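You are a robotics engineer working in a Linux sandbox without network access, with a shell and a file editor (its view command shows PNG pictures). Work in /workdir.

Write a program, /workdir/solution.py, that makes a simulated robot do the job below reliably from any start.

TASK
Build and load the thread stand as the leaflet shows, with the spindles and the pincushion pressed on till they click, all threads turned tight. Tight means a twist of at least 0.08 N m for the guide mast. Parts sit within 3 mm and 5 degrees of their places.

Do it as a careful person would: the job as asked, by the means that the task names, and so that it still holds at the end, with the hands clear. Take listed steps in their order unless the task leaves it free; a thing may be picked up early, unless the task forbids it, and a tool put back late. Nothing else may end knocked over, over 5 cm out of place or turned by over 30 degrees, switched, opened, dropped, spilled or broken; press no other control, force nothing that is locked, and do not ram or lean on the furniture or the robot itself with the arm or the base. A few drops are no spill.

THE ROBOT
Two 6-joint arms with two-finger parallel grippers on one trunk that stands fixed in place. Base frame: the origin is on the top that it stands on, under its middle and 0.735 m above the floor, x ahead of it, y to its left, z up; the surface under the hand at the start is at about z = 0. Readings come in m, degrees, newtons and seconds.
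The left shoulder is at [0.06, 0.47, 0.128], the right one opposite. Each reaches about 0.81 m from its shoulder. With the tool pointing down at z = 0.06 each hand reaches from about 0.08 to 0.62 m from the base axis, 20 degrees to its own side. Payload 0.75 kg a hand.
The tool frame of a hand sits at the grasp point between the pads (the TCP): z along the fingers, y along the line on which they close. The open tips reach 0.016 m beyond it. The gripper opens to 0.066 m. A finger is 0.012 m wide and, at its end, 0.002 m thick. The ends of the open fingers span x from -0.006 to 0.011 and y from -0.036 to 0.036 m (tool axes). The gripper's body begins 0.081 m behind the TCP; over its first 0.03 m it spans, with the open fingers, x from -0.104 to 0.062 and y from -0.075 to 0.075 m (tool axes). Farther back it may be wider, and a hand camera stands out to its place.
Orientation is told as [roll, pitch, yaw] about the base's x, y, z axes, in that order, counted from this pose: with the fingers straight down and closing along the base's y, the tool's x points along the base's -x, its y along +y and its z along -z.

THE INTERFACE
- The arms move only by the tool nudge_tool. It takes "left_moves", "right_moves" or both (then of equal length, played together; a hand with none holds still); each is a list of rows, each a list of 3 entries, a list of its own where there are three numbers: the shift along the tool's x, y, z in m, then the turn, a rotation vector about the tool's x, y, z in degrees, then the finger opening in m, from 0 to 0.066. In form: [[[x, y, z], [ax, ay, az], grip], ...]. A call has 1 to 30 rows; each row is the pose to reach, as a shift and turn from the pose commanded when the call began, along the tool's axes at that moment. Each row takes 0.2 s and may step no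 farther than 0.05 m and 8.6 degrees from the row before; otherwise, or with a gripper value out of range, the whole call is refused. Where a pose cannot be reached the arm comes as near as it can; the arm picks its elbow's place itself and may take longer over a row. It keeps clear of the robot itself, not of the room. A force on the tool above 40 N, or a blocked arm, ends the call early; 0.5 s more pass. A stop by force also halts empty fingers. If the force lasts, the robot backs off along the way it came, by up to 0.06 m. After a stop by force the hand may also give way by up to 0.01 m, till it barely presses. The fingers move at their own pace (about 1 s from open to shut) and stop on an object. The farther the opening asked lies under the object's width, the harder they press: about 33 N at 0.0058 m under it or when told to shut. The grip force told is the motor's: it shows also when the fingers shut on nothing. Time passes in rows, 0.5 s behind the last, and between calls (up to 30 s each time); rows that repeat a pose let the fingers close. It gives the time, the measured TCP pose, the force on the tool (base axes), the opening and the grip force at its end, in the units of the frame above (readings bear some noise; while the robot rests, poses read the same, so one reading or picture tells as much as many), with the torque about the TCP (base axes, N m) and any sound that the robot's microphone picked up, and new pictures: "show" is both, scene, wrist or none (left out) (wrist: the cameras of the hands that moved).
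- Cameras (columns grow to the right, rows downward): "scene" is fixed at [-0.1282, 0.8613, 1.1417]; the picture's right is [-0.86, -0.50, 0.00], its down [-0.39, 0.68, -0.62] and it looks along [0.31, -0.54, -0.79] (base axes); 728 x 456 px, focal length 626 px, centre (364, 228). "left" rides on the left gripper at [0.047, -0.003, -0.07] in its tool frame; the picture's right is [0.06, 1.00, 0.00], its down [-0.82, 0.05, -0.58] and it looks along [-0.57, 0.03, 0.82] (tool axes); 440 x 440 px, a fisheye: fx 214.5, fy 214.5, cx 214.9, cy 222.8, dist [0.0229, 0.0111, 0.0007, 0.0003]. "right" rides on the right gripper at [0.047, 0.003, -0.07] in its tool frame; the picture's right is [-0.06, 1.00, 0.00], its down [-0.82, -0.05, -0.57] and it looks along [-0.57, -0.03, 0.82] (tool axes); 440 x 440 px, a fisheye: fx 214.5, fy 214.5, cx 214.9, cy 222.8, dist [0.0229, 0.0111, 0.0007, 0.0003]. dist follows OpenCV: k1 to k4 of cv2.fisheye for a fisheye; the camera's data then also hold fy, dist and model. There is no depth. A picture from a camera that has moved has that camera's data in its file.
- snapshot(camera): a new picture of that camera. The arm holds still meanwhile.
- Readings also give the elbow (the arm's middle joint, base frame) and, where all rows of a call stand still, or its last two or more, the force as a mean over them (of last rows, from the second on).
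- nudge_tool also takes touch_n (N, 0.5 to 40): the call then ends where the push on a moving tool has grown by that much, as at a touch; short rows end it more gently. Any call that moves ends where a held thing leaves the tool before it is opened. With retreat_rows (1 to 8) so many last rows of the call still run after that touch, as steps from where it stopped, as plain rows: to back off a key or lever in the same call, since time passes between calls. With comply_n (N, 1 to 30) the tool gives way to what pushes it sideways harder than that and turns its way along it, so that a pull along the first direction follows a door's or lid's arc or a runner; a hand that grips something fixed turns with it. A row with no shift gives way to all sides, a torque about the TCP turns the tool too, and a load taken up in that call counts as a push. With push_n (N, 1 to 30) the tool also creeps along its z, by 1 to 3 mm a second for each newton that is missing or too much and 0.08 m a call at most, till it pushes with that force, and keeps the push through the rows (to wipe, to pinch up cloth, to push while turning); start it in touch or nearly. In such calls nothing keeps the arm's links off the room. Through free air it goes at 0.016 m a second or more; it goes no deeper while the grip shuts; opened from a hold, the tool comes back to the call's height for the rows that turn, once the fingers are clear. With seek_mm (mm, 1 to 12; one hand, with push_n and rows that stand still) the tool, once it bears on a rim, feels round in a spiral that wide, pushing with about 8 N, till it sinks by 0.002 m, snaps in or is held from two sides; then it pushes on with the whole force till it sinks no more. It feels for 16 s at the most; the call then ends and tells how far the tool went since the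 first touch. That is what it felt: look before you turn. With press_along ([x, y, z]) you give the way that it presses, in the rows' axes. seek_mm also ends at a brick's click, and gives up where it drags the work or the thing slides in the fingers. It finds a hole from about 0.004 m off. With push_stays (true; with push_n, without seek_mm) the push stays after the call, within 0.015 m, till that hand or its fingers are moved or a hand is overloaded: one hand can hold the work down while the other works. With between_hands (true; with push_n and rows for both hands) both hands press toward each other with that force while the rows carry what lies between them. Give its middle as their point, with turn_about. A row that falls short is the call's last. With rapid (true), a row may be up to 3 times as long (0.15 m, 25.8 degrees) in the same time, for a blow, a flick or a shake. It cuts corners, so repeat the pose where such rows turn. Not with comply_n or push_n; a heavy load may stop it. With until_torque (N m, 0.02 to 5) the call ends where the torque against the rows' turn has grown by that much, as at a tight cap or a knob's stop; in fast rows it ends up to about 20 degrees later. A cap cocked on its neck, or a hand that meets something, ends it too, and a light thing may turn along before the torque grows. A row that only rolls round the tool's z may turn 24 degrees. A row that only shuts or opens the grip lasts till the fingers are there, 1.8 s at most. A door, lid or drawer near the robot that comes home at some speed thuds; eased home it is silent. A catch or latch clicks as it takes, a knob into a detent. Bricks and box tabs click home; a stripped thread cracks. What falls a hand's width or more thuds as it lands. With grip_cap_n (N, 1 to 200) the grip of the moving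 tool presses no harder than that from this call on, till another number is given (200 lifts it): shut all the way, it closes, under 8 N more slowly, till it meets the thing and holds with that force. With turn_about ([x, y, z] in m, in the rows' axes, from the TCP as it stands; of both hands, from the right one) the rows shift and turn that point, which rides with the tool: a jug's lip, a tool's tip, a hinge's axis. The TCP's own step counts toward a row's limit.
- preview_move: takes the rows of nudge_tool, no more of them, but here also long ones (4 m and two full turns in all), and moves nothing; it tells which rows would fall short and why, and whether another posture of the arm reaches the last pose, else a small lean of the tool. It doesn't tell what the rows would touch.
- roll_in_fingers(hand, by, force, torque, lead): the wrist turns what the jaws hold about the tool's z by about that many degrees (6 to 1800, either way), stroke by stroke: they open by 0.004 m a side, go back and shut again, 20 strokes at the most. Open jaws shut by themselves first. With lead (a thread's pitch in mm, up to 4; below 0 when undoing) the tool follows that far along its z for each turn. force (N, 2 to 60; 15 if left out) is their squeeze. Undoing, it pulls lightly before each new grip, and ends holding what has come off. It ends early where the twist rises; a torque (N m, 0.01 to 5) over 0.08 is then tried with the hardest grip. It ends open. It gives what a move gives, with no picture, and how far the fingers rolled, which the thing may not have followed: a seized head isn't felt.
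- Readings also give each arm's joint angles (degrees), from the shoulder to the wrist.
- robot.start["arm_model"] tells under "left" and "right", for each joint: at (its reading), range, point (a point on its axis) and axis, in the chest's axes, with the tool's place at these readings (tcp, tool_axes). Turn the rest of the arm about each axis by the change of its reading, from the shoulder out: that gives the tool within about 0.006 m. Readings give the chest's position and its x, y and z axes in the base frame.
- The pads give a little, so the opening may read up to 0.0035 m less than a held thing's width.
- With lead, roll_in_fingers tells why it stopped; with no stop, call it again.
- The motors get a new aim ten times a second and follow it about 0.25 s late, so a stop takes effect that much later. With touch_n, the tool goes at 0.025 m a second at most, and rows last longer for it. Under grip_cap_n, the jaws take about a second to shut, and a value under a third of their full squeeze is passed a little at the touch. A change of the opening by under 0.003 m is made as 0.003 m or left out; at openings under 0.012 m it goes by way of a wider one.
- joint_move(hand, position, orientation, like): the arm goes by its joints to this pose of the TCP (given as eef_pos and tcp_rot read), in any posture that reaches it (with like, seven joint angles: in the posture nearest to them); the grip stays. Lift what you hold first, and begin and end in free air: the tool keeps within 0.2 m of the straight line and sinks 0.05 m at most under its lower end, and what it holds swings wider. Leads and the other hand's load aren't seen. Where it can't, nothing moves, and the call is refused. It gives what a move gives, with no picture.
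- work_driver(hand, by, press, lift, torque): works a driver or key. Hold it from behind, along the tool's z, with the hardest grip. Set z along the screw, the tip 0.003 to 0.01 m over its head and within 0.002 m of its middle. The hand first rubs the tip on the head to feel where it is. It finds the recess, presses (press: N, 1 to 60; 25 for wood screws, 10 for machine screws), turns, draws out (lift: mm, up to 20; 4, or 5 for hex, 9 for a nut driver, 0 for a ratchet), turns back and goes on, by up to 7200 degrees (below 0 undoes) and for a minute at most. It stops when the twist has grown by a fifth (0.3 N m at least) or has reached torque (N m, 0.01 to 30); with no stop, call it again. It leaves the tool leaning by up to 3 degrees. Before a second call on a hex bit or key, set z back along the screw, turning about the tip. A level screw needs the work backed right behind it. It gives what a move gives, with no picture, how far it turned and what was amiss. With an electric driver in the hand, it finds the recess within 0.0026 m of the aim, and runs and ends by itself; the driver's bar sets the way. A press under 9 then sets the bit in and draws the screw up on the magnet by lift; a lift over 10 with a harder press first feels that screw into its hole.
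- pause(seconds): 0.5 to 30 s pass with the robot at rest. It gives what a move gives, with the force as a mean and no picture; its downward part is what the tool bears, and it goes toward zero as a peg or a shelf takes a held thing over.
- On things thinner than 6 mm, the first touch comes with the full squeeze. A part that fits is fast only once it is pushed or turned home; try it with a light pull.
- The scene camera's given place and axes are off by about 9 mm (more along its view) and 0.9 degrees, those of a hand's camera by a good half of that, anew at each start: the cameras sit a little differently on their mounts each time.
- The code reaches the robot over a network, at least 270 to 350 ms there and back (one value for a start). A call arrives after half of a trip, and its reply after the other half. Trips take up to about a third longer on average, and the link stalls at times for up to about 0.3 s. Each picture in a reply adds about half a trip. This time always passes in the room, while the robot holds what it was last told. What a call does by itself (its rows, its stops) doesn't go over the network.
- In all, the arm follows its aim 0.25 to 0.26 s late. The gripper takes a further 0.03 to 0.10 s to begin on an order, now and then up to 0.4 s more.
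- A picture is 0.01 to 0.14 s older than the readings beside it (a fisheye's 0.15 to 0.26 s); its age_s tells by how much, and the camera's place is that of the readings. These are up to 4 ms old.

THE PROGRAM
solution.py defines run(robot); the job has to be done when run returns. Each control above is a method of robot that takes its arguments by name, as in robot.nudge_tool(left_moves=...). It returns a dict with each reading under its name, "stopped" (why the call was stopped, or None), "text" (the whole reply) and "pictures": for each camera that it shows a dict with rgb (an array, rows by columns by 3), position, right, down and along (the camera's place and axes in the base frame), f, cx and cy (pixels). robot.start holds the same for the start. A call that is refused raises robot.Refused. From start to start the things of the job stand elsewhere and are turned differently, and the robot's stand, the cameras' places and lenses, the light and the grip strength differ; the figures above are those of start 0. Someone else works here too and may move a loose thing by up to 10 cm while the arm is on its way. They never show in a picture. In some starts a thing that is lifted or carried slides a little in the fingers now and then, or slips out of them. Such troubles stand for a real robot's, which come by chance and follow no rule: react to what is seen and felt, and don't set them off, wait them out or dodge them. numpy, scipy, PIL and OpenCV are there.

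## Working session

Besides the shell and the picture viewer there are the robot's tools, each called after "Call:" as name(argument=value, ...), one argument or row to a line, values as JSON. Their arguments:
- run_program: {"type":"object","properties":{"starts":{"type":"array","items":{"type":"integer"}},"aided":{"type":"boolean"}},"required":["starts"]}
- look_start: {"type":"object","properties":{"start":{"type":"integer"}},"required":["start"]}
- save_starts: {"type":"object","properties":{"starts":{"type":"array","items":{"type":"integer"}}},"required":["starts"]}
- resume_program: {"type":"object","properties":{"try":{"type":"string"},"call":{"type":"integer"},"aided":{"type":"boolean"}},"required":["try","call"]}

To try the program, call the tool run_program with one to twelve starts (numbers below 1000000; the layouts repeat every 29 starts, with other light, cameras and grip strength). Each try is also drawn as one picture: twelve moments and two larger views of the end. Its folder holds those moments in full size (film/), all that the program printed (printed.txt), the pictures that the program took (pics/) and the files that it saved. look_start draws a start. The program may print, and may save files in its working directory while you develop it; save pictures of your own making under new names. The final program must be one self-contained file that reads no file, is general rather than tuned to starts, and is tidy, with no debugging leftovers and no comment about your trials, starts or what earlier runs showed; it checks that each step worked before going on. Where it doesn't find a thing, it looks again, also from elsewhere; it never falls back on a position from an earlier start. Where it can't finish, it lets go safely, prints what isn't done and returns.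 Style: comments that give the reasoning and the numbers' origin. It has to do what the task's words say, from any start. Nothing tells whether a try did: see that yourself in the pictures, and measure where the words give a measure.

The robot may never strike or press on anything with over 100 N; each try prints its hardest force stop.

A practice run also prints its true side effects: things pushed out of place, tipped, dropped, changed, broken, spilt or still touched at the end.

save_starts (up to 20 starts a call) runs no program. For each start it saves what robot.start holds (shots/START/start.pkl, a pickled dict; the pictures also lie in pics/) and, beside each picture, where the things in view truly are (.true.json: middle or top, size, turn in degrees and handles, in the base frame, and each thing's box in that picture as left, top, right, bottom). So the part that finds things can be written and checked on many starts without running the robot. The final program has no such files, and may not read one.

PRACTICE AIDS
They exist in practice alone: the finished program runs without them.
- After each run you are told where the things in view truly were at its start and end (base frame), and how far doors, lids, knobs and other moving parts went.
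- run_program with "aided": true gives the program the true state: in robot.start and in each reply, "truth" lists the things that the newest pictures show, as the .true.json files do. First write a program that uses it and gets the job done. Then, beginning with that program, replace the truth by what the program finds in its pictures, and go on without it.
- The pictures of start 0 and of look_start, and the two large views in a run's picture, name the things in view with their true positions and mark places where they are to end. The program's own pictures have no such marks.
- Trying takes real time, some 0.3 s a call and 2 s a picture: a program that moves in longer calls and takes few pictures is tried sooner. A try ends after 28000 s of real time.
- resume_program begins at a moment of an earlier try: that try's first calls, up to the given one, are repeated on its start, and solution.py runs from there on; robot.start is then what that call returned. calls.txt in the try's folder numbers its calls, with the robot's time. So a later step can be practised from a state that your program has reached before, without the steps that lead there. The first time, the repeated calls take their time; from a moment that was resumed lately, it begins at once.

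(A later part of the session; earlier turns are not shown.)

```bash
cd /workdir && cat src/p1_geometry.py src/p2_edges.py src/p2b_shapes.py
```

```text
import itertools
from collections import namedtuple

import cv2
import numpy as np
from scipy.ndimage import gaussian_filter1d, maximum_filter1d
from scipy.spatial.transform import Rotation

cv2.setNumThreads(1)

# ----------------------------------------------------------------------------
# Rigid motions. A pose is a 4 x 4 matrix; lengths are in m, angles in radians.
# ----------------------------------------------------------------------------
MM = 1e-3
DEG = np.pi / 180
EX, EY, UP = np.eye(3)


class Trouble(Exception):
    """A step did not work; the text says what was seen or felt."""


def unit(v):
    return np.asarray(v, float) / (np.linalg.norm(v, axis=-1, keepdims=True) + 1e-12)


def norm(v):
    return float(np.linalg.norm(v))


def wrap(angle):
    return (angle + np.pi) % (2 * np.pi) - np.pi


def turn(vector):
    """The rotation matrix of a rotation vector."""
    return cv2.Rodrigues(np.array(vector, float).reshape(3, 1))[0]


def turn_vector(rotation):
    return Rotation.from_matrix(rotation).as_rotvec()


def turn_onto(a, b):
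    """The shortest rotation that takes direction a to direction b."""
    axis = np.cross(a, b)
    if norm(axis) < 1e-9:
        axis = 1e-12 * np.cross(a, EX if abs(a[0]) < 0.9 else EY)
    return turn(axis / norm(axis) * np.arctan2(norm(axis), np.dot(a, b)))


def angle_between(a, b):
    return float(np.arccos(np.clip(unit(a) @ unit(b), -1, 1)))


def pose(position=(0, 0, 0), rotation=np.eye(3)):
    matrix = np.eye(4)
    matrix[:3, :3], matrix[:3, 3] = rotation, position
    return matrix


def flat_pose(x, y, yaw, z=0.0):
    return pose((x, y, z), turn(yaw * UP))


def yaw_of(matrix):
    return float(np.arctan2(matrix[1, 0], matrix[0, 0]))


def inverse(matrix):
    return pose(-matrix[:3, :3].T @ matrix[:3, 3], matrix[:3, :3].T)


def apply(matrix, points):
    return np.asarray(points) @ matrix[:3, :3].T + matrix[:3, 3]


def shifted(matrix, shift):
    return pose(shift) @ matrix


def from_twist(twist):
    return pose(twist[:3], turn(twist[3:]))


def to_twist(matrix):
    return np.r_[matrix[:3, 3], turn_vector(matrix[:3, :3])]


def between(a, b, step=0.02, step_angle=6 * DEG):
    """Poses along the straight way from a (left out) to b."""
    twist = to_twist(inverse(a) @ b)
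    count = int(np.ceil(max(norm(twist[:3]) / step, norm(twist[3:]) / step_angle, 1e-6)))
    return [a @ from_twist(twist * (i + 1) / count) for i in range(count)]


TOOL_DOWN = np.diag([-1.0, 1.0, -1.0])  # the tool's axes at roll, pitch, yaw = 0


def tool_axes(yaw, lean=0.0):
    """Fingers down, the camera looking toward yaw; lean > 0 swings the tips that way."""
    return turn(yaw * UP) @ turn(-lean * EY) @ TOOL_DOWN


# ----------------------------------------------------------------------------
# The arm's kinematics; the link lengths are those of robot.start["arm_model"].
# ----------------------------------------------------------------------------
UPPER_ARM = np.array([0.06, 0.0, 0.30])  # shoulder to elbow, with the shoulder at 0
FOREARM = 0.30
HAND_LENGTH = 0.20  # wrist to TCP
SHOULDER = {"left": np.array([0.06, 0.47, 0.128]), "right": np.array([0.06, -0.47, 0.128])}
SIDE = {"left": 1, "right": -1}


def about_y(angle):
    c, s = np.cos(angle), np.sin(angle)
    return np.array([[c, 0, s], [0, 1, 0], [-s, 0, c]])


def about_z(angle):
    c, s = np.cos(angle), np.sin(angle)
    return np.array([[c, -s, 0], [s, c, 0], [0, 0, 1]])


def forward(hand, q, stretch=(0.0, 0.0)):
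    """The tool's pose at six joint angles; stretch lengthens the two long links."""
    sense = -SIDE[hand]
    axes = about_z(sense * q[0]) @ about_y(q[1])
    point = SHOULDER[hand] + axes @ (UPPER_ARM + stretch[0] * UP)
    axes = axes @ about_y(q[2])
    point = point + axes[:, 2] * (FOREARM + stretch[1])
    axes = axes @ about_z(sense * q[3]) @ about_y(q[4]) @ about_z(sense * q[5])
    return pose(point + HAND_LENGTH * axes[:, 2], axes)


def joints_for(hand, tool):
    """The elbow-up joint angles for a tool pose; a pose out of reach gives the stretched arm."""
    sense, upper = -SIDE[hand], norm(UPPER_ARM)
    bend = np.arctan2(UPPER_ARM[0], UPPER_ARM[2])
    wrist = tool[:3, 3] - HAND_LENGTH * tool[:3, 2] - SHOULDER[hand]
    span = np.clip(norm(wrist), 0.05, upper + FOREARM - 1e-6)
    swing = np.arctan2(wrist[1], wrist[0])
    elbow = np.arccos((span**2 - upper**2 - FOREARM**2) / (2 * upper * FOREARM)) + bend
    shoulder = (np.arctan2(np.hypot(*wrist[:2]), wrist[2]) - bend
                - np.arccos((span**2 + upper**2 - FOREARM**2) / (2 * upper * span)))
    rest = (about_z(swing) @ about_y(shoulder + elbow)).T @ tool[:3, :3]
    return np.array([sense * swing, shoulder, elbow, sense * np.arctan2(rest[1, 2], rest[0, 2]),
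                     np.arccos(np.clip(rest[2, 2], -1, 1)),
                     sense * np.arctan2(rest[2, 1], -rest[2, 0])])


# ----------------------------------------------------------------------------
# Pictures, and fitting the outlines of known shapes to their edges.
#
# An outline is an array with a row for each edge point, in the shape's frame:
# the point, the edge's direction, the outward direction, a weight for red, green
# and blue (the weighted colour rises outward), and 1 where it may also fall.
# ----------------------------------------------------------------------------
DARKER = (0.33, 0.33, 0.33, 0)
BRIGHTER = (-0.33, -0.33, -0.33, 0)
ANY_SHADE = (0.33, 0.33, 0.33, 1)
PROFILE_STEP = 0.5  # px between the samples across an edge
EDGE_FLOOR = 0.02  # relative change per px that grain and soft shadows stay under
# Straight edges fit best with the lens's centre this many px off the given one.
CENTRE_OFFSET = np.array([-0.2, -0.9])


class View:
    """A hand camera's picture, with the readings that belong to it."""

    def __init__(self, hand, picture, width, nominal_mount):
        self.hand, self.width, self.rgb = hand, width, picture["rgb"]
        self.focal = np.array([picture["f"], picture["fy"]])
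        self.centre = np.array([picture["cx"], picture["cy"]]) + CENTRE_OFFSET
        self.dist = np.array(picture["dist"])
        self.read = camera_of(picture) @ inverse(nominal_mount)
        self.joints = joints_for(hand, self.read)
        self.tool = self.camera = None  # true poses, set by the calibration
        self.jitter = np.eye(4)  # what the calibration's model leaves over in this picture
        self.free = np.ones(self.rgb.shape[:2], np.uint8)
        self.white = np.ones(3)

    def _radius_factor(self, angle):
        return 1 + angle**2 * np.polyval(self.dist[::-1], angle**2)

    def project(self, points):
        """Pixels of points in the camera's frame (OpenCV's fisheye model)."""
        points = np.asarray(points, float)
        aside = np.hypot(points[..., 0], points[..., 1]) + 1e-12
        angle = np.arctan2(aside, points[..., 2])
        scale = angle * self._radius_factor(angle) / aside
        return points[..., :2] * scale[..., None] * self.focal + self.centre

    def pixels(self, points):
        return self.project(apply(inverse(self.camera), points))

    def ray(self, pixel):
        flat = (np.asarray(pixel, float) - self.centre) / self.focal
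        angle = radius = norm(flat) + 1e-9
        for _ in range(8):
            angle = radius / self._radius_factor(angle)
        return self.camera[:3, :3] @ np.r_[flat / radius * np.sin(angle), np.cos(angle)]

    def at_height(self, pixel, z):
        ray = self.ray(pixel)
        return self.camera[:3, 3] + ray * (z - self.camera[2, 3]) / min(ray[2], -1e-3)

    def shows(self, pixels):
        """Which pixels lie in the picture and are not covered."""
        index = np.round(pixels).astype(int)
        limit = np.array(self.free.shape[::-1]) - 3
        inside = ((index >= 3) & (index < limit)).all(-1)
        index = np.clip(index, 0, limit)
        return inside & (self.free[index[..., 1], index[..., 0]] > 0)

    def colours(self, pixels):
        grid = np.atleast_2d(pixels).astype(np.float32)
        grid = grid if grid.ndim == 3 else grid[None]
        found = cv2.remap(self.rgb.astype(np.float32), grid[..., 0], grid[..., 1],
                          cv2.INTER_LINEAR, borderMode=cv2.BORDER_REPLICATE)
        return found.reshape(np.shape(pixels)[:-1] + (3,))

    def uncover(self):
        """Everything inside the fisheye's image circle (67 degrees) counts as seen."""
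        self.free[:] = 0
        cv2.circle(self.free, tuple(np.int32(self.centre)), int(1.17 * self.focal[0]), 1, -1)

    def cover_fingers(self):
        for side in (1, -1):
            corners = FINGER_SHADOW * [1, side, 1] + [0, side * self.width / 2, 0]
            rim = np.vstack([np.linspace(a, b, 10) for a, b in zip(corners, np.roll(corners, -1, 0))])
            cv2.fillPoly(self.free, [np.int32(np.round(self.pixels(apply(self.tool, rim))))], 0)

    def cover(self, points):
        """Leave out the part of the picture that the hull of these points takes up."""
        local = apply(inverse(self.camera), points)
        local = local[local[:, 2] > 0]
        if len(local) > 2:
            cv2.fillConvexPoly(self.free, cv2.convexHull(np.int32(np.round(self.project(local)))), 0)


def camera_of(picture):
    u, _, v = np.linalg.svd(np.c_[picture["right"], picture["down"], picture["along"]])
    return pose(picture["position"], u @ v)


def line_edge(a, b, outward, look, count):
    a, b = np.array(a, float), np.array(b, float)
    points = a + (b - a) * ((np.arange(count) + 0.5) / count)[:, None]
    return np.hstack([points, np.tile(np.r_[unit(b - a), outward, look], (count, 1))])


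def ring_edge(centre, radius, look, count):
    angle = np.arange(count) * 2 * np.pi / count
    outward = np.c_[np.cos(angle), np.sin(angle), 0 * angle]
    return np.hstack([centre + radius * outward, np.cross(UP, outward), outward,
                      np.tile(look, (count, 1))])


def slab_edges(eye, half, bottom, top, side_look, top_look, spacing):
    """A slab's silhouette: the lower edge of a side that faces the eye, else the upper one."""
    edges = []
    for axis, sign in itertools.product((0, 1), (1, -1)):
        outward, along = sign * np.eye(3)[axis], half[1 - axis] * np.eye(3)[1 - axis]
        facing = sign * eye[axis] > half[axis]
        middle = half[axis] * outward + UP * (bottom if facing else top)
        edges.append(line_edge(middle - along, middle + along, outward, side_look if facing else top_look,
                               max(3, int(2 * half[1 - axis] / spacing))))
    return np.vstack(edges)


def edge_profiles(view, in_camera, outline, reach):
    """For the outline's visible points: how strongly the picture shows such an edge at each
    offset up to reach px, and how that offset changes with a twist of the shape."""
    edges = outline(inverse(in_camera)[:3, 3])
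    edges = edges[view.shows(view.project(apply(in_camera, edges[:, :3])))]
    if not len(edges):
        return np.zeros((0, int(2 * reach / PROFILE_STEP) + 1)), np.zeros((0, 6))
    points, tiny = edges[:, :3], 1e-5
    pixel = view.project(apply(in_camera, points))
    slope = np.stack([view.project(apply(in_camera, points + tiny * e)) - pixel
                      for e in np.eye(3)], -1) / tiny
    along = unit(np.einsum("nij,nj->ni", slope, edges[:, 3:6]))
    normal = along[:, ::-1] * [1, -1]
    normal *= np.sign(np.einsum("ni,nij,nj->n", normal, slope, edges[:, 6:9]))[:, None]
    by_shift = np.einsum("ni,nij->nj", normal, slope)
    margin = 4
    offsets = np.arange(-reach - margin, reach + margin + 0.01, PROFILE_STEP)
    grid = pixel[:, None] + offsets[:, None] * normal[:, None]
    samples = view.colours(np.vstack([grid + k * along[:, None] for k in (-1.2, 0, 1.2)]))
    samples = samples.reshape(3, len(points), -1, 3).mean(0)
    # Dividing by the local level makes an edge in shadow count as much as one in the light.
    change = (gaussian_filter1d(samples, 1.4, axis=1, order=1) / PROFILE_STEP
              / (gaussian_filter1d(samples, 8, axis=1) + 12))
    strength = np.einsum("nsc,nc->ns", change, edges[:, 9:12])
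    strength = np.where(edges[:, 12:13] > 0, abs(strength), strength) * view.shows(grid)
    cut = int(margin / PROFILE_STEP)
    return strength[:, cut:-cut], np.hstack([by_shift, np.cross(points, by_shift)])


def nearest_edges(strength, reach):
    """The offset and strength of each profile's best peak, nearer ones preferred."""
    offsets = np.arange(-reach, reach + 0.01, PROFILE_STEP)
    peak = (strength[:, 1:-1] > strength[:, :-2]) & (strength[:, 1:-1] >= strength[:, 2:])
    merit = peak * np.maximum(strength[:, 1:-1], 0) * np.exp(-(offsets[1:-1] / reach) ** 2)
    rows, best = np.arange(len(strength)), merit.argmax(1) + 1
    a, b, c = (strength[rows, best + k] for k in (-1, 0, 1))
    found = merit.max(1) > 0
    fine = np.where(found, (a - c) / np.minimum(2 * (a - 2 * b + c), -1e-9), 0)
    return offsets[best] + PROFILE_STEP * fine, b * found


Fit = namedtuple("Fit", "z weight found seen")


def fit_outlines(pairs, place, size, search=True):
    """Find the unknowns z (a priori standard normal) for which the outlines lie on the edges.

    pairs are (view, outline); place(z) gives each shape's pose in its view's camera frame.
    Gives z, its inverse covariance, and for each pair how many points were found and seen.
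    """
    def linearise(z):
        poses, tiny = place(z), 1e-3
        back = [inverse(p) for p in poses]
        steps = np.array([[b @ p for b, p in zip(back, place(z + tiny * e))] for e in np.eye(size)])
        twists = np.concatenate([steps[..., :3, 3], steps[..., [2, 0, 1], [1, 2, 0]]], -1)
        return twists.transpose(1, 2, 0) / tiny

    def measure(z, reach):
        parts = [edge_profiles(view, p, outline, reach) for (view, outline), p in zip(pairs, place(z))]
        owner = np.concatenate([np.full(len(s), i) for i, (s, _) in enumerate(parts)]).astype(int)
        return (np.vstack([s for s, _ in parts]),
                np.vstack([j @ t for (_, j), t in zip(parts, twists)]), owner)

    z = np.zeros(size)
    twists = linearise(z)
    for spread in (1.0, 0.3) if search else ():
        _, jacobian, _ = measure(z, 1)
        if len(jacobian) < 6:
            break
        doubt = spread * np.percentile(np.linalg.norm(jacobian, axis=1), 80)
        if doubt < 1.2:
            break
        reach = int(np.clip(2.5 * doubt, 4, 45))
        strength, jacobian, _ = measure(z, reach)
        z = z + search_edges(strength, jacobian, reach, z, spread)
        twists = linearise(z) if spread == 1.0 else twists
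    for reach in (4, 3, 2):
        strength, jacobian, owner = measure(z, reach)
        offset, height = nearest_edges(strength, reach)
        trust, step = np.clip(height / EDGE_FLOOR - 1, 0, 2) / 2, np.zeros(size)
        for scale in (0.6 * reach, 0.4 * reach, 0.8):
            # Neighbouring points err alike, so each counts as if it were 0.7 px uncertain.
            weight = trust / (1 + ((offset - jacobian @ step) / scale) ** 2) ** 2 / 0.7**2
            normal = jacobian.T @ (jacobian * weight[:, None]) + np.eye(size)
            step = np.linalg.solve(normal, jacobian.T @ (weight * offset) - z)
        z = z + step
    good = (trust > 0) & (abs(offset - jacobian @ step) < 1.0)
    return Fit(z, normal, np.bincount(owner, good, len(pairs)), np.bincount(owner, None, len(pairs)))


def search_edges(strength, jacobian, reach, z, spread):
    """The step of z that puts the most points on an edge, by ever narrower random trials."""
    rng = np.random.default_rng(0)
    _, gain, ways = np.linalg.svd(jacobian, full_matrices=False)
    ways = ways[: max(1, int((gain > 0.5 * np.sqrt(len(jacobian))).sum()))]
    moves, rows = jacobian @ ways.T, np.arange(len(jacobian))
    merit = np.tanh(np.maximum(strength, 0) / (3 * EDGE_FLOOR))
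    mean, factor = np.zeros(len(ways)), spread * np.eye(len(ways))
    for _ in range(7):
        blur = max(1.0, 0.3 * np.median(np.linalg.norm(moves @ factor, axis=1)) / PROFILE_STEP)
        soft = gaussian_filter1d(maximum_filter1d(merit, int(blur) | 1, axis=1), 0.6 * blur, axis=1)
        soft[:, [0, -1]] = 0
        trials = mean + rng.standard_normal((800, len(ways))) @ factor.T
        index = np.clip(((trials @ moves.T + reach) / PROFILE_STEP + 0.5).astype(int), 0, soft.shape[1] - 1)
        score = 60 * soft[rows, index].mean(1) - 0.5 * ((trials @ ways + z) ** 2).sum(1)
        best = trials[np.argsort(-score)[:30]]
        mean = best.mean(0)
        factor = np.linalg.cholesky(1.4 * np.atleast_2d(np.cov(best.T)) + 1e-8 * np.eye(len(ways)))
    return mean @ ways


class Round:
    """A turned shape: (radius, height) corners in mm from the foot up, and how its
    silhouette looks. rings are further circles in it: (radius, height, look)."""

    def __init__(self, profile, look, rings=(), spacing=2.5):
        corners = MM * np.array([(0, profile[0][1]), *profile, (0, profile[-1][1])], float)
        self.radii, self.heights = corners.T
        self.look, self.spacing = look, spacing * MM
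        rise = unit(np.diff(corners, axis=0))
        self.normals = np.c_[rise[:, 1], -rise[:, 0]]  # of each face: outward and upward parts
        # Each convex corner is a circle, of which a stretch can be part of the silhouette.
        circles = [(self._circle(*corners[i + 1], look), self.normals[i], self.normals[i + 1])
                   for i in range(len(rise) - 1)
                   if rise[i, 0] * rise[i + 1, 1] - rise[i, 1] * rise[i + 1, 0] > 1e-3]
        self.circles = np.vstack([points for points, _, _ in circles])
        self.faces = [np.vstack([c[0][:, 6:9] * c[k][0] + UP * c[k][1] for c in circles]) for k in (1, 2)]
        self.rings = np.vstack([np.zeros((0, 13))] + [self._circle(MM * r, MM * z, ring_look)
                                                      for r, z, ring_look in rings])

    def _circle(self, radius, height, look):
        return ring_edge(height * UP, radius, look, max(12, int(2 * np.pi * radius / self.spacing)))

    def radius_at(self, height):
        return np.interp(height, self.heights + 1e-9 * np.arange(len(self.heights)), self.radii, 0, 0)

    def _hidden(self, points, eye, beyond):
        """Whether the shape lies before these points, or with beyond, anywhere on their rays."""
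        steps = 3 * self.radii.max() * np.linspace(-1 if beyond else 0.02, 1, 41) ** 3
        probes = points[:, None] + steps[:, None] * unit(eye - points)[:, None]
        return (np.hypot(probes[..., 0], probes[..., 1]) < self.radius_at(probes[..., 2]) - 0.3 * MM).any(1)

    def outline(self, eye):
        rim = self.circles.copy()
        facing = [((eye - rim[:, :3]) * normals).sum(1) for normals in self.faces]
        rim[:, 6:9] = unit(self.faces[0] * abs(facing[1])[:, None] + self.faces[1] * abs(facing[0])[:, None])
        edges = [rim[facing[0] * facing[1] < 0]]
        bearing, distance = np.arctan2(eye[1], eye[0]), np.hypot(eye[0], eye[1]) + 1e-9
        for i, (outward, upward) in enumerate(self.normals):
            radii, heights = self.radii[i:i + 2], self.heights[i:i + 2]
            count = int(round(np.hypot(np.ptp(radii), np.ptp(heights)) / self.spacing))
            if outward < 0.05 or not count:
                continue
            cosine = (radii[0] - upward / outward * (eye[2] - heights[0])) / distance
            for side in (1, -1) if abs(cosine) < 1 else ():
                radial = about_z(bearing + side * np.arccos(cosine))[:, 0]
                ends = radii[:, None] * radial + heights[:, None] * UP
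                edges.append(line_edge(*ends, outward * radial + upward * UP, self.look, min(count, 24)))
        edges = np.vstack(edges)
        edges = edges[~self._hidden(edges[:, :3], eye, True)]
        return np.vstack([edges, self.rings[~self._hidden(self.rings[:, :3], eye, False)]])
```

```bash
cd /workdir && cat src/p3_calibration.py src/p3b_finding.py src/p4_motion.py
```

```text
# ----------------------------------------------------------------------------
# Calibration: one Kalman filter for both arms' errors, the cameras' mounts, the
# mat and the stand's base plate. Every picture that shows them improves it.
# ----------------------------------------------------------------------------
# The mat and the plate, measured in rectified pictures. The plate's x runs along it
# toward the pincushion's peg, its y from the bobbin pins toward the masts' studs.
MAT_HALF = np.array([0.429, 0.169])
MAT_TOP = 0.009
PLATE_HALF = np.array([0.130, 0.065])
PLATE_TOP = 0.014
HOLES = [np.array([x, 0.0, PLATE_TOP]) for x in (-0.068, 0.0, 0.068)]
HOLE_RADIUS = 0.004
PINS = [np.array([x, -0.0465, PLATE_TOP]) for x in (-0.068, 0.0, 0.068)]
STUDS = [np.array([x, 0.047, PLATE_TOP]) for x in (-0.110, 0.110)]
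PEG = np.array([0.110, -0.043, PLATE_TOP])
STUD_SHAPE = Round([(2.8, 0), (2.8, 8), (2, 9)], (-1.5, 0.6, 0.6, 0), spacing=2)
PEG_SHAPE = Round([(4, 0), (4, 9)], (-0.8, 0.2, 0.5, 0), spacing=2)

# A finger's edges as its camera sees them (tool frame, y from the pad's face), triangulated
# from pictures at several openings; and a loose rim round all that the finger covers.
FINGER_EDGES = [((8.27, 2.27, 15), (15.27, 18.0, -20), (0, 1, 1), 14),
                ((8, 0.12, 15.84), (0, 0.12, 15.84), (0, -1, 0), 5),
                ((-2.1, 0.25, 14), (-21.6, 5.58, -40), (0, -1, 0), 16)]
FINGER_SHADOW = MM * np.array([[9.5, -1, 17], [-3, -1, 17], [-37, 8.5, -80], [-37, 120, -80],
                               [30, 120, -50], [26, 40, -38], [17, 19, -19], [9.5, 3, 17]])


def finger_outline(width):
    edges = [line_edge((MM * np.array(a) + width / 2 * EY) * [1, side, 1],
                       (MM * np.array(b) + width / 2 * EY) * [1, side, 1],
                       np.array(outward) * [1, side, 1], DARKER, count)
             for a, b, outward, count in FINGER_EDGES for side in (1, -1)]
    return lambda eye: np.vstack(edges)


def mat_outline(eye):
    return slab_edges(eye, MAT_HALF, -MAT_TOP, 0, DARKER, DARKER, 0.015)


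def plate_outline(eye):
    # The plate is told by its blue-green tint, which the shadow beside it lacks.
    edges = [slab_edges(eye, PLATE_HALF, 0, PLATE_TOP, (1.6, -0.65, -0.65, 0), (2, -1, -1, 0), 0.006)]
    edges += [ring_edge(hole, HOLE_RADIUS, DARKER, 10) for hole in HOLES]
    for place, shape in ((STUDS[0], STUD_SHAPE), (STUDS[1], STUD_SHAPE), (PEG, PEG_SHAPE)):
        edges.append(shape.outline(eye - place) + np.r_[place, np.zeros(10)])
    return np.vstack(edges)


class Calibration:
    # For each arm: six joint offsets, the shoulder's place, two link lengths, the camera's
    # mount. The spreads follow the task's figures (2 to 6 degrees at the tool; a camera some
    # 5 mm and 0.5 degrees off, more along its view).
    ARM_SPREAD = np.r_[DEG * np.array([1.3, 0.8, 0.8, 2.5, 2.0, 2.5]), [1.2 * MM] * 5,
                       MM * np.array([4, 4, 9]), [0.35 * DEG] * 3]
    ARM = {"left": slice(0, 17), "right": slice(17, 34)}
    FLAT = {"mat": slice(34, 37), "plate": slice(37, 40)}  # x, y, yaw
    # What no model explains of one reading: the encoders' steps and the gears' play.
    JITTER = np.r_[[0.5 * MM] * 3, [0.12 * DEG] * 3]

    def __init__(self, start):
        self.state = np.zeros(40)
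        self.covariance = np.diag(np.r_[self.ARM_SPREAD, self.ARM_SPREAD, [1e-6] * 6] ** 2)
        self.mount = {hand: inverse(tool_reading(start, hand)) @ camera_of(start["pictures"][hand])
                      for hand in SIDE}
        self.known = set()

    def tool(self, hand, joints, state=None):
        """Where the tool truly is when the joints read so."""
        errors = (self.state if state is None else state)[self.ARM[hand]]
        return shifted(forward(hand, joints + errors[:6], errors[9:11]), errors[6:9])

    def joints(self, hand, tool):
        """What the joints read when the tool truly is there."""
        errors = self.state[self.ARM[hand]]
        aim = shifted(tool, -errors[6:9])
        joints = joints_for(hand, aim)
        stretch = forward(hand, joints, errors[9:11])[:3, 3] - forward(hand, joints)[:3, 3]
        return joints_for(hand, shifted(aim, -stretch)) - errors[:6]

    def camera_in_tool(self, hand, state=None):
        errors = (self.state if state is None else state)[self.ARM[hand]]
        return self.mount[hand] @ from_twist(errors[11:])

    def frame(self, name, state=None):
        return flat_pose(*(self.state if state is None else state)[self.FLAT[name]], MAT_TOP)

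    def locate(self, view):
        """Give a view the poses that the readings and the calibration so far tell."""
        view.tool = self.tool(view.hand, view.joints) @ view.jitter
        view.camera = view.tool @ self.camera_in_tool(view.hand)
        view.uncover()
        view.cover_fingers()

    def doubt(self, name, shift, angle, guess=None):
        """Admit that the mat or the plate may have moved so far, or start from a new guess."""
        part = self.FLAT[name]
        if guess is not None:
            self.state[part] = guess
            self.covariance[part, :] = self.covariance[:, part] = 0
            self.known.add(name)
        self.covariance[part, part] += np.diag([shift, shift, angle]) ** 2

    def _absorb(self, fit, factor):
        size = len(self.state)
        self.state = self.state + factor @ fit.z[:size]
        self.covariance = factor @ np.linalg.inv(fit.weight)[:size, :size] @ factor.T

    def learn_mount(self, views):
        """Place a camera on its hand by where it sees the fingers."""
        factor = np.linalg.cholesky(self.covariance)
        for view in views:
            view.uncover()
        fit = fit_outlines(
            [(view, finger_outline(view.width)) for view in views],
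            lambda z: [inverse(self.camera_in_tool(views[0].hand, self.state + factor @ z))] * len(views),
            len(self.state))
        good = fit.found.sum() > 0.75 * fit.seen.sum()
        if good:
            self._absorb(fit, factor)
        for view in views:
            self.locate(view)
        return good

    def learn(self, view, names=("mat", "plate")):
        """Refine the filter and the view's pose by the mat and the plate in it.
        Gives, by name, how many of their edge points were found and how many were in view."""
        names = [name for name in names if name in self.known]
        factor, size = np.linalg.cholesky(self.covariance), len(self.state)

        def tool_at(z):
            tool = self.tool(view.hand, view.joints, self.state + factor @ z[:size])
            return tool @ from_twist(self.JITTER * z[size:])

        def place(z):
            state = self.state + factor @ z[:size]
            world = inverse(tool_at(z) @ self.camera_in_tool(view.hand, state))
            return [world @ self.frame(name, state) for name in names]

        outlines = {"mat": mat_outline, "plate": plate_outline}
        fit = fit_outlines([(view, outlines[name]) for name in names], place, size + 6)
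        if fit.found.sum() > max(20, 0.45 * fit.seen.sum()) and norm(fit.z) < 7:
            view.jitter = from_twist(self.JITTER * fit.z[size:])
            self._absorb(fit, factor)
            self.locate(view)
            return dict(zip(names, zip(fit.found, fit.seen)))
        return {name: (0, seen) for name, seen in zip(names, fit.seen)}


def tool_reading(reply, hand):
    rotation = Rotation.from_euler("xyz", reply[hand + "_tcp_rot"], degrees=True).as_matrix()
    return pose(reply[hand + "_eef_pos"], rotation @ TOOL_DOWN)


# ----------------------------------------------------------------------------
# Finding things: the pictures are laid out on level planes over the table.
# ----------------------------------------------------------------------------
CELL = 0.0025
TABLE = np.stack(np.meshgrid(np.arange(0.05, 0.8, CELL), np.arange(-0.6, 0.6, CELL), indexing="ij"), -1)


def from_above(views, height, feature):
    """The mean of feature(view), a picture, over the views, as laid out on a level plane.
    A view counts the more, the nearer it is. Gives also the sum of the weights."""
    points = np.dstack([TABLE, np.full(TABLE.shape[:2], height)])
    total, weights = 0, 1e-3
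    for view in views:
        pixels = view.pixels(points).astype(np.float32)
        weight = view.shows(pixels) * (0.3 / np.linalg.norm(points - view.camera[:3, 3], axis=-1)) ** 2
        total = total + weight * cv2.remap(np.float32(feature(view)), pixels, None, cv2.INTER_LINEAR)
        weights = weights + weight
    return total / weights, weights


def best_rectangle(image, half, rim, yaws):
    """x, y and yaw of the rectangle in which the image stands out most from a rim round it."""
    size = int((norm(half) + 2 * rim) / CELL)
    grid = CELL * np.mgrid[-size:size + 1, -size:size + 1].transpose(1, 2, 0)
    found = []
    for yaw in yaws:
        beyond = (abs(grid @ about_z(yaw)[:2, :2]) - half).max(-1)
        inner, outer = (-rim < beyond) & (beyond < 0), (0 < beyond) & (beyond < rim)
        score = cv2.filter2D(image, -1, inner / inner.sum() - outer / outer.sum(),
                             borderType=cv2.BORDER_REPLICATE)
        found.append((score.max(), *TABLE.reshape(-1, 2)[score.argmax()], yaw))
    return max(found)[0], np.array(max(found)[1:])
# ----------------------------------------------------------------------------
# Moving the arms. All poses here are true poses; the calibration turns them
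# into joint readings, and a model of the soft servos turns those into commands.
# ----------------------------------------------------------------------------
OPEN = 0.066
# Friction leaves a soft joint up to PLAY short of its aim in the way that it last moved.
PLAY = DEG * np.array([0.07, 0.75, 0.24, 0.05, 0.14, 0.03])
MAX_ROWS = 30
# A row may step 0.05 m and 8.6 degrees; taking up the play needs the rest.
ROW_SHIFT, ROW_TURN = 0.028, 4.8 * DEG


class Arm:
    def __init__(self, rig, hand):
        self.rig, self.hand = rig, hand
        self.slack = np.zeros(6)  # how much of the play each command has taken up
        self.aim = self.sent = None  # the joints last aimed at, and the pose sent for them
        self.grip = OPEN
        self.load = None

    @property
    def joints(self):
        return joints_for(self.hand, tool_reading(self.rig.reply, self.hand))

    @property
    def tool(self):
        return self.rig.calibration.tool(self.hand, self.joints)

    @property
    def width(self):
        return self.rig.reply[self.hand + "_width"]

    @property
    def force(self):
        return np.array(self.rig.reply[self.hand + "_ft_force"])

    def command(self, joints, slack):
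        """The pose to ask for, for the joints to come to rest so. The arm's weight pulls the
        shoulder down by about 2.2 degrees for each m of reach, and the elbow by 0.4."""
        reach = norm((apply(forward(self.hand, joints), -0.1 * UP) - SHOULDER[self.hand])[:2])
        return forward(self.hand, joints - DEG * np.array([0, 2.2 * reach, 0.4, 0, 0, 0]) + slack)

    def anchor(self):
        """Take it that nothing pushes on the arm: what is left of the last aim is then an
        error of the model, and the next rows make up for it."""
        self.aim = self.joints
        self.sent = self.command(self.aim, self.slack)

    def _row(self, origin):
        self.sent = self.command(self.aim, self.slack)
        twist = to_twist(inverse(origin) @ self.sent)
        return [list(twist[:3]), list(twist[3:] / DEG), self.grip]

    def rows(self, path, touching=False):
        """A row for each pose, with the friction's play taken up. In touch the rows go on
        from the last aim, and the shoulder's play, worth some newtons of push, is left alone."""
        if not touching or self.sent is None:
            self.anchor()
        origin, rows = self.sent, []
        for tool in path:
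            aim = self.rig.calibration.joints(self.hand, tool)
            change, self.aim = wrap(aim - self.aim), aim
            change[1] *= not touching
            # The play is taken up faster than the joint moves, but not at once.
            self.slack = np.clip(self.slack + 6 * change, -PLAY, PLAY)
            rows.append(self._row(origin))
        return rows

    def relax(self):
        """Aim at where the hand is, so that it pushes no more and stays put when it lets go."""
        origin = self.command(self.joints, self.slack) if self.sent is None else self.sent
        self.aim, self.slack = self.joints, np.zeros(6)
        shift, twist, grip = self._row(origin)
        self.nudge([[[part * x for x in shift], [part * x for x in twist], grip] for part in (0.5, 1)])

    def nudge(self, rows, **options):
        reply = self.rig.call("nudge_tool", **{self.hand + "_moves": rows}, **options)
        if reply["stopped"] or "push_n" in options:
            self.sent = None
        return reply

    def follow(self, path, **options):
        return self.rig.follow({self.hand: path}, **options)

    def line(self, goal, step=0.02, **options):
        """Move straight to a pose, step m a row, and ease in over the last rows."""
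        path = between(self.tool, goal, min(step, ROW_SHIFT), ROW_TURN)
        before = path[-2] if len(path) > 1 else self.tool
        return self.follow(path[:-1] + between(before, goal, step / 2.5, ROW_TURN / 2.5), **options)

    def miss(self, goal, point=(0, 0, 0)):
        """From where a point of the tool is to where it would be at the goal."""
        return apply(goal, point) - apply(self.tool, point)

    def hold_still(self, rows=1, **options):
        return self.nudge([[[0, 0, 0], [0, 0, 0], self.grip]] * rows, **options)

    def set_grip(self, opening, **options):
        self.grip = float(np.clip(opening, 0, OPEN))
        return self.hold_still(**options)


class Rig:
    """The robot, its calibration and its latest readings."""

    def __init__(self, robot):
        self.robot, self.reply = robot, dict(robot.start)
        self.calibration = Calibration(robot.start)
        self.arms = {hand: Arm(self, hand) for hand in SIDE}

    def call(self, name, **arguments):
        reply = getattr(self.robot, name)(**arguments)
        self.reply.update(reply)
        return reply

    def follow(self, paths, touching=False, **options):
        """Move one hand or both along poses; gives the reason if the robot stopped on the way."""
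        for first in range(0, min(map(len, paths.values())), MAX_ROWS):
            moves = {hand + "_moves": self.arms[hand].rows(path[first:first + MAX_ROWS], touching)
                     for hand, path in paths.items()}
            stopped = self.call("nudge_tool", **moves, **options)["stopped"]
            if stopped:
                for hand in paths:
                    self.arms[hand].sent = None
                return stopped
        return None

    def look(self, hand):
        picture = self.robot.snapshot(camera=hand)["pictures"][hand]
        view = View(hand, picture, self.arms[hand].width, self.calibration.mount[hand])
        self.calibration.locate(view)
        return view
```

```bash
cd /workdir && cat dev.py xp.py t21.py t23.py solution.py
```

```text
"""development helpers: load the parts, draw fits"""
import glob,sys,pickle,time,os
os.environ['OMP_NUM_THREADS']='1'; os.environ['OPENBLAS_NUM_THREADS']='1'
for _f in sorted(glob.glob('/workdir/src/p*.py')): exec(compile(open(_f).read(),_f,'exec'),globals())
np.set_printoptions(precision=2,suppress=True,linewidth=200)
def overlay(view,items,k=2,crop=None,mask=False,gamma=.75):
    """items: (pose in world, outline)"""
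    im=cv2.resize(view.rgb,None,fx=k,fy=k,interpolation=cv2.INTER_CUBIC); im=np.uint8(255*(im/255)**gamma)
    if mask: m=cv2.resize(view.free,None,fx=k,fy=k,interpolation=cv2.INTER_NEAREST)==0; im[m,2]=np.minimum(im[m,2],215)+40
    for M,outline in items:
        C=inverse(view.camera)@M; E=outline(inverse(C)[:3,3]); uv=view.project(apply(C,E[:,:3])); ok=view.shows(uv)
        if not ok.any(): continue
        st,_=edge_profiles(view,C,outline,2); d,h=nearest_edges(st,2)
        for q,g in zip(uv[ok],(h>EDGE_FLOOR)&(abs(d)<1)):
            cv2.circle(im,tuple(np.int32((q+.5)*k*16-8)),14,(0,255,0) if g else (255,0,0),-1,cv2.LINE_AA,4)
    if crop is not None: x,y,w=[int(c*k) for c in crop]; im=cv2.getRectSubPix(im,(2*w,2*w),(x,y))
    return im
def sheet(ims,cols,out='/workdir/v/m.png'):
    h=max(i.shape[0] for i in ims); w=max(i.shape[1] for i in ims)
    ims=[cv2.copyMakeBorder(np.ascontiguousarray(i),0,h-i.shape[0],0,w-i.shape[1],0) for i in ims]
    while len(ims)%cols: ims.append(np.zeros_like(ims[0]))
    cv2.imwrite(out,np.vstack([np.hstack(ims[i:i+cols]) for i in range(0,len(ims),cols)])[:,:,::-1])

# ---------------- harness
import copy,json
class Spy:
    """wraps the robot: counts and logs calls (without pixels), keeps the truth"""
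    def __init__(s,robot,n=0,verbose=True):
        s.r=robot; s.start=robot.start; s.n=n; s.Refused=robot.Refused; s.truth={}; s.verbose=verbose
        s.f=open('log.pkl','wb'); s.t=open('trace.txt','w'); s.rec('start',{},robot.start)
    def rec(s,name,k,r):
        q=dict(r); q.pop('arm_model',None)
        q['pictures']={c:dict(p,rgb=cv2.imencode('.png',p['rgb'])[1]) for c,p in (r.get('pictures') or {}).items()}
        pickle.dump((s.n,name,k,q),s.f); s.f.flush()
        txt=' '.join(l for l in r.get('text','').split('\n') if not l.startswith(('left_','right_','chest','t:','left joints allow','right joints allow','stops so far','hardest press')))
        kk={a:(len(b) if a.endswith('moves') else b) for a,b in k.items()}
        h='left' if 'left_moves' in k or k.get('hand')=='left' else 'right'
        rd='' if 't' not in r else 't%.1f %s %s F%s T%s w%.1f f%.0f'%(r['t'],np.array(r[h+'_eef_pos'])*1e3,r[h+'_tcp_rot'],r[h+'_ft_force'],r[h+'_wrist_torque'],r[h+'_width']*1e3,r[h+'_finger_force'])
        print(s.n,name,kk,rd,'STOP:'+r['stopped'] if r.get('stopped') else '',txt if name!='snapshot' else '',file=s.t,flush=True)
    def note(s,*a): print('  #',*a,file=s.t,flush=True)
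    def __getattr__(s,name):
        f=getattr(s.r,name)
        def g(**k):
            r=f(**k); s.n+=1; s.rec(name,k,r); return r
        return g
def read_log(folder):
    f=open(folder+'/log.pkl','rb'); L=[]
    while True:
        try: n,name,k,r=pickle.load(f)
        except EOFError: return L
        for p in r['pictures'].values(): p['rgb']=cv2.imdecode(p['rgb'],1)
        L.append((n,name,k,r))
def save(rig,name,**extra):
    r=rig.robot; rig.robot=None; rep=rig.reply; rig.reply={k:v for k,v in rep.items() if k not in('pictures','arm_model')}
    pickle.dump((r.n,rig,extra),open(f'cp_{name}.pkl','wb')); rig.robot=r; rig.reply=rep; r.note('checkpoint',name,r.n); print('checkpoint',name,r.n)
def load(robot,path):
    n,rig,extra=pickle.load(open('/workdir/runs/'+path,'rb')); rig.robot=Spy(robot,n); rig.reply.update(robot.start); return rig,extra
def start_no(): return int(os.getcwd().split('start')[-1])
def truth0(s):
    allt={}
    for c in ['scene','left','right']:
        for t in json.load(open(f'/workdir/shots/{s%29}/pics/000_{c}.true.json'))['things']: allt[(t['name'],tuple(t['centre']))]=t
    return [t for k,t in sorted(allt.items())]
def side_view(v,origin,xdir,ydir,xr,yr,k=6,grid=10,gamma=.7):
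    """rectify onto a plane: ranges in mm, k px/mm, y up"""
    xs=np.arange(xr[0],xr[1],1/k); ys=np.arange(yr[1],yr[0],-1/k); X,Y=np.meshgrid(xs,ys)
    uv=v.pixels(np.array(origin)+MM*(X[...,None]*np.array(xdir)+Y[...,None]*np.array(ydir))).astype(np.float32)
    im=cv2.remap(v.rgb,uv[...,0],uv[...,1],cv2.INTER_CUBIC); im=np.uint8(255*(im/255)**gamma); o=im.copy()
    for x in range(int(np.ceil(xr[0]/grid))*grid,xr[1],grid): c=int((x-xr[0])*k); cv2.line(o,(c,0),(c,9999),(0,255,255),1); cv2.putText(im,str(x),(c+2,12),0,.35,(255,255,0))
    for y in range(int(np.ceil(yr[0]/grid))*grid,yr[1],grid): c=int((yr[1]-y)*k); cv2.line(o,(0,c),(9999,c),(0,255,255),1); cv2.putText(im,str(y),(0,c-2),0,.35,(255,255,0))
    return cv2.addWeighted(im,.8,o,.2,0)
def survey_log(s,run='020'):
    L=read_log(f'/workdir/runs/{run}_start{s}'); cal=Calibration(L[0][3]); V=[]; rep=dict(L[0][3])
    for n,name,k,r in L[1:]:
        rep.update(r)
        if name=='snapshot' and k['camera']!='scene': h=k['camera']; v=View(h,r['pictures'][h],rep[h+'_width'],cal.mount[h]); cal.locate(v); V.append(v)
    return cal,V
SURVEYS=(0,1,2,6,7,11,13,16,22,24,26,28)
"""experiment helpers"""
from dev import *
def at(hand,x,y,z,yaw=None,lean=0):
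    if yaw is None: yaw=np.degrees(np.arctan2(y-SHOULDER[hand][1],x-SHOULDER[hand][0]))
    return pose((x,y,z),tool_axes(yaw*DEG,lean*DEG))
def calibrate(rig):
    cal=rig.calibration; T=truth0(start_no()); b=[t for t in T if t['name']=='thread stand base'][0]
    cal.doubt('mat',.02,.02,(.38,.05 if max(t['centre'][1] for t in T if t['name']=='guide mast')>.39 else -.05,-np.pi/2)); cal.doubt('plate',.004,.02,(*b['centre'][:2],b['yaw']*DEG))
    for h,s in SIDE.items():
        a=rig.arms[h]; a.line(at(h,.3,.2*s,.24,0),.04); a.line(at(h,.2,.2*s,.12,0,-40+80),.04); V=[]
        for w in(.066,.045,.025): a.set_grip(w); V.append(rig.look(h))
        rig.robot.note(cal.learn_mount(V)); a.grip=OPEN
        for P in[(.29,.3*s,.2,0),(.25,.15*s,.2,-30*s),(.33,.06*s,.12,-60*s),(.3,.06*s,.12,0,-15),(.33,.16*s,.2,-90*s,10),(.32,.3*s,.22,20*s)]:
            g=at(h,*P); a.line(g,.04); m=a.miss(g); v=rig.look(h); rig.robot.note(m/MM,cal.learn(v))
        a.line(at(h,.3,.3*s,.22,0),.04)
def show(rig,*hands):
    for h in hands: rig.look(h)
def tr(rig,name,near=None):
    T=[t for t in rig.robot.snapshot(camera='scene')['truth'] if t['name']==name]
    if near is not None: T=sorted(T,key=lambda t:norm(np.array(t['centre'][:2])-near[:2]))[:1]
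    return [(t['centre'],t['yaw'],t['tilt']) for t in T]
PAD=np.array([.003,0,0])
def hold(hand,p,yaw=None,lean=0,depth=0):
    """tool pose with the pad point (depth along z) at p"""
    g=at(hand,*p,yaw,lean); return g@pose(-PAD-depth*UP)
def settle(a,g,point=(0,0,0),tol=.0007,n=4):
    for i in range(n):
        m=a.miss(g,point)
        if norm(m[:2])<tol and abs(m[2])<2*tol: break
        a.follow([g,g])
    a.rig.robot.note('settle',i,a.miss(g,point)/MM)
MAST=Round([(7,0),(7,136),(3.8,136),(3.8,148),(3,149)],ANY_SHADE,spacing=3)
SPINDLE=Round([(3.9,0),(3.9,89),(3,90)],ANY_SHADE,spacing=3)
def above(shape,z):
    def f(eye): e=shape.outline(eye); return e[e[:,2]>z]
    return f
def fit_part(views,outline,M,shift=(4,4,1),tilt=1):
    sp=np.r_[np.array(shift)*MM,tilt*DEG,tilt*DEG,0]; P=lambda z:M@from_twist(sp*np.r_[z,0])
    f=fit_outlines([(v,outline) for v in views],lambda z:[inverse(v.camera)@P(z) for v in views],5); return P(f.z),f
def seen(rig,h,g=None):
    if g is not None: rig.arms[h].line(g,.04)
    v=rig.look(h); r=rig.calibration.learn(v); rig.robot.note({k:(int(a),int(b)) for k,(a,b) in r.items()}); return v
def slide(rig,G):
    cal=rig.calibration; note=rig.robot.note; H={'left':STUDS[0],'right':PINS[2]}
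    for h,a in rig.arms.items():
        g=lambda:hold(h,apply(cal.frame('plate'),H[h]+.003*UP),-90*SIDE[h],15,.016)
        a.grip=.03; a.line(shifted(g(),.16*UP),.04); a.line(shifted(g(),.025*UP)); seen(rig,h)
        a.line(g(),.008); note(a.miss(g())/MM); a.set_grip(0)
    F=cal.frame('plate'); P=between(F,G,.006,2*DEG)
    note(rig.follow({h:[shifted(a.tool,apply(p,H[h])-apply(F,H[h])) for p in P] for h,a in rig.arms.items()}))
    for h,a in rig.arms.items(): a.set_grip(.03); a.line(shifted(a.tool,.05*UP))
    cal.doubt('plate',.005,.05,(*G[:2,3],yaw_of(G)))
    for h,a in rig.arms.items(): a.grip=OPEN; seen(rig,h,at(h,.29,.1+.2*SIDE[h],.22,-90*SIDE[h]))
def in_hand(rig,h,outline,inh,shift=(1.5,.5,2),tilt=(.5,2),name=None):
    v=seen(rig,h); v.uncover(); C=inverse(rig.calibration.camera_in_tool(h)); sp=np.r_[np.array(shift)*MM,np.array(tilt)*DEG,0]; pad=pose(PAD+.008*UP)
    P=lambda z:pad@from_twist(sp*np.r_[z,0])@inverse(pad)@inh
    f=fit_outlines([(v,outline)],lambda z:[C@P(z)],5); new=P(f.z); rig.robot.note('in hand',sp[:5]*f.z*[1e3,1e3,1e3,57,57],f.found,f.seen,new[:3,3]/MM,new[:3,2])
    if name: cv2.imwrite(name+'.png',overlay(v,[(v.tool@new,outline)],3,(220,220,130))[::-1,::-1,::-1])
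    return new
def upright(a,inh,p,yaw=None):
    """tool pose that stands the held part upright with its origin at p, turning least"""
    T=a.tool; R=turn_onto((T@inh)[:3,2],UP)@T[:3,:3]
    return pose(p-R@inh[:3,3],R)
def spin(a,inh,deg,step=20,**k):
    """rows that turn about the part's own axis (clockwise from above for deg>0)"""
    ax=-inh[:3,2]; n=int(np.ceil(abs(deg)/step))
    return a.nudge([[[0,0,0],list(ax*deg*(i+1)/n),a.grip] for i in range(n)],turn_about=list(inh[:3,3]),**k)
def fix(rig):
    for a in rig.arms.values():
        if not hasattr(a,'sent'): a.sent=a.aim=None
def seat(a,goal,point,entry,dip=.005,tries=8,catch=.0009):
    note=a.rig.robot.note; off=lambda:-a.miss(goal,point); up=lambda h,xy:shifted(goal,[*xy,h])
    G=np.mgrid[-4:4.1:.25,-4:4.1:.25].reshape(2,-1).T*MM; r=np.linalg.norm(G,axis=1); P=np.exp(-.5*(r/.0007)**2)+.03*np.exp(-.5*(r/.002)**2)
    for k in range(tries):
        xy=G[gaussian_filter(P.reshape(33,33),2.5).argmax()]
        for h in(.02,.011,.003): a.line(up(entry+h,xy),.004)
        note('aim',xy/MM,'off',off()/MM)
        a.follow(between(a.tool,up(entry-dip,xy),.002)); note('dip',off()/MM,a.force)
        if off()[2]<entry-.0025: return True
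        P*=1-.85*np.exp(-(np.linalg.norm(G-off()[:2],axis=1)/catch)**4)
        a.follow(between(up(entry-dip,xy),up(entry+.008,xy),.005),touching=True)
    return False
from scipy.ndimage import gaussian_filter
PINK=(-.45,.8,-.2,0); BEIGE=(-.9,0,.9,0); BLUE=(.6,.3,-.9,0); RED=(-.8,.5,.3,0); WOOD=(-.8,0,.8,0)
HOLDER=Round([(17.8,3),(17.8,3.3),(11.8,3.3),(9,29.6)],BRIGHTER,[(4.4,29.6,DARKER)])
def CONE(look): return Round([(21.8,3),(18.1,60.7),(12,65)],look,[(7.6,70,DARKER)])
def BOBBIN(look): return Round([(12.6,0),(12.6,11)],look,[(2.9,11,DARKER)])
def hold_part(h,P,z,yaw,lean): return hold(h,apply(P,z*UP),yaw,lean,.006)
def grab(a,g,opening,**k):
    a.grip=opening; a.line(shifted(g,.1*UP),.04); a.line(shifted(g,.012*UP),.015); a.line(g,.004); a.rig.robot.note('grab miss',a.miss(g)/MM); a.set_grip(0,**k)
def centred(a,P,z):
    inh=inverse(a.tool)@P; p=apply(inh,z*UP); inh[1,3]-=p[1]; return inh
from dev import *
def logs(v): return np.log(cv2.GaussianBlur(np.float32(v.rgb),(0,0),.7)+6)
def tint(v): L=logs(v); c=(L[...,1]+L[...,2])/2-L[...,0]; return np.clip(c-np.median(c[v.free>0]),-.05,.25)
def dark(v): L=logs(v).mean(2); return np.clip(np.percentile(L[v.free>0],90)-L,0,.6)
out={}
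for s in SURVEYS:
    t0=time.time(); cal,V=survey_log(s); ok=[cal.learn_mount(V[:3]),cal.learn_mount(V[9:12])]; V=V[2:9]+V[11:]
    for v in V: cal.locate(v)
    sc,m=best_rectangle(from_above(V,MAT_TOP,dark)[0],MAT_HALF,.05,DEG*np.arange(-99,-80,3)); cal.doubt('mat',.02,.03,m); R=[]
    for v in V: cal.locate(v); R.append(cal.learn(v))
    for v in V: cal.locate(v)
    sp,p=best_rectangle(from_above(V,MAT_TOP+PLATE_TOP,tint)[0],PLATE_HALF,.02,DEG*np.arange(0,180,4))
    W=[]
    for y in(0,np.pi):
        q=apply(flat_pose(*p[:2],p[2]+y,MAT_TOP),PEG+.005*UP); im=from_above(V,q[2],lambda v:np.clip(logs(v)@[1,0,-1]-np.median(logs(v)@[1,0,-1]),0,1))[0]
        W.append(im[np.linalg.norm(TABLE-q[:2],axis=-1)<.012].max())
    p[2]+=np.pi*np.argmax(W); cal.doubt('plate',.006,.04,p); R2=[]
    for v in V: cal.locate(v); R2.append(cal.learn(v))
    for v in V: cal.locate(v)
    b=[t for t in truth0(s) if t['name']=='thread stand base'][0]
    if 0: print(s,ok,'%.2f %.2f'%(sc,sp),np.array(W),'mat',m*[1e3,1e3,57.3],cal.state[34:37]*[1e3,1e3,57.3],'plate err',np.r_[(cal.state[37:39]-b['centre'][:2])/MM,wrap(cal.state[39]-b['yaw']*DEG)/DEG],'fails',sum(r['mat'][0]==0 for r in R),[i for i,r in enumerate(R2) if r['mat'][0]==0],'%.0fs'%(time.time()-t0))
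    out[s]=(cal,V)
pickle.dump(out,open('surv.pkl','wb'))
from dev import *
from scipy.optimize import minimize
S=pickle.load(open('surv.pkl','rb'))
def plane(cal,p):
    M=cal.frame('mat'); return M@pose([0,MAT_HALF[1]+p[0],-MAT_TOP],about_z(p[2])@turn(-p[1]*EX))
def rect(V,P,step=.003):
    X,Z=np.meshgrid(np.arange(-.33,.27,step),np.arange(.36,-.02,-step)); pts=apply(P,np.dstack([X,0*X,Z])); I=[];W=[]
    for v in V:
        px=v.pixels(pts).astype(np.float32); W.append(v.shows(px)); L=np.log(cv2.remap(v.rgb,px,None,1).astype(np.float32).mean(2)+5); I.append(L)
    return np.array(I),np.array(W),X,Z
ims=[]
for s in SURVEYS:
    cal,V=S[s]; V=[V[i] for i in(0,1,3,4,7,8,10,11)]
    def cost(p):
        I,W,X,Z=rect(V,plane(cal,p*[.01,.05,.02])); I=np.array([i-cv2.GaussianBlur(i,(0,0),5) for i in I]); W=W&(abs(X+.03)<.15)&(Z>.05)&(Z<.25)
        m=(I*W).sum(0)/(W.sum(0)+1e-6); return (((I-m)**2)*W).sum()/((I**2)*W).sum()
    r=minimize(cost,[3,6,0],method='Nelder-Mead',options=dict(maxfev=70,initial_simplex=[[3,6,0],[4.5,6,0],[3,8,0],[3,6,1.5]])); p=r.x*[.01,.05,.02]
    I,W,X,Z=rect(V,plane(cal,p),.002); m=(I*W).sum(0)/(W.sum(0)+1e-6); im=np.uint8(np.clip(np.exp(m),0,255))
    d=cv2.blur(np.where(W.any(0),m,9).astype(np.float32),(62,32)); d[:100]=9; j=np.unravel_index(d.argmin(),d.shape)
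    print(s,'gap %.0f lean %.1f yaw %.1f'%(p[0]*1e3,p[1]/DEG,p[2]/DEG),'%.2f'%r.fun,'panel',X[j].round(3),Z[j].round(3),cal.state[34:36].round(3).tolist()); ims.append(np.dstack([im]*3))
sheet(ims,4)
import sys; sys.path.insert(0,'/workdir')
from xp import *
S=[(.30,.10,.22,-40,0),(.22,.10,.21,-70,-10),(.37,.12,.21,-15,10),(.38,.30,.22,10,5),(.43,.43,.22,20,10),(.28,.36,.23,-50,-15)]
def run(robot):
    rig=Rig(Spy(robot)); V=[]
    rig.arms['right'].line(at('right',.34,-.36,.26,0),.04)
    for h,s in SIDE.items():
        a=rig.arms[h]; a.line(at(h,.27,.2*s,.22,0,25),.04)
        for w in(.025,.045,.066): a.set_grip(w); V.append(rig.look(h))
        for x,y,z,yaw,lean in S: a.line(at(h,x,y*s,z,yaw*s,lean),.04); V.append(rig.look(h))
        a.line(at(h,.34,.36*s,.26,0),.04)
```

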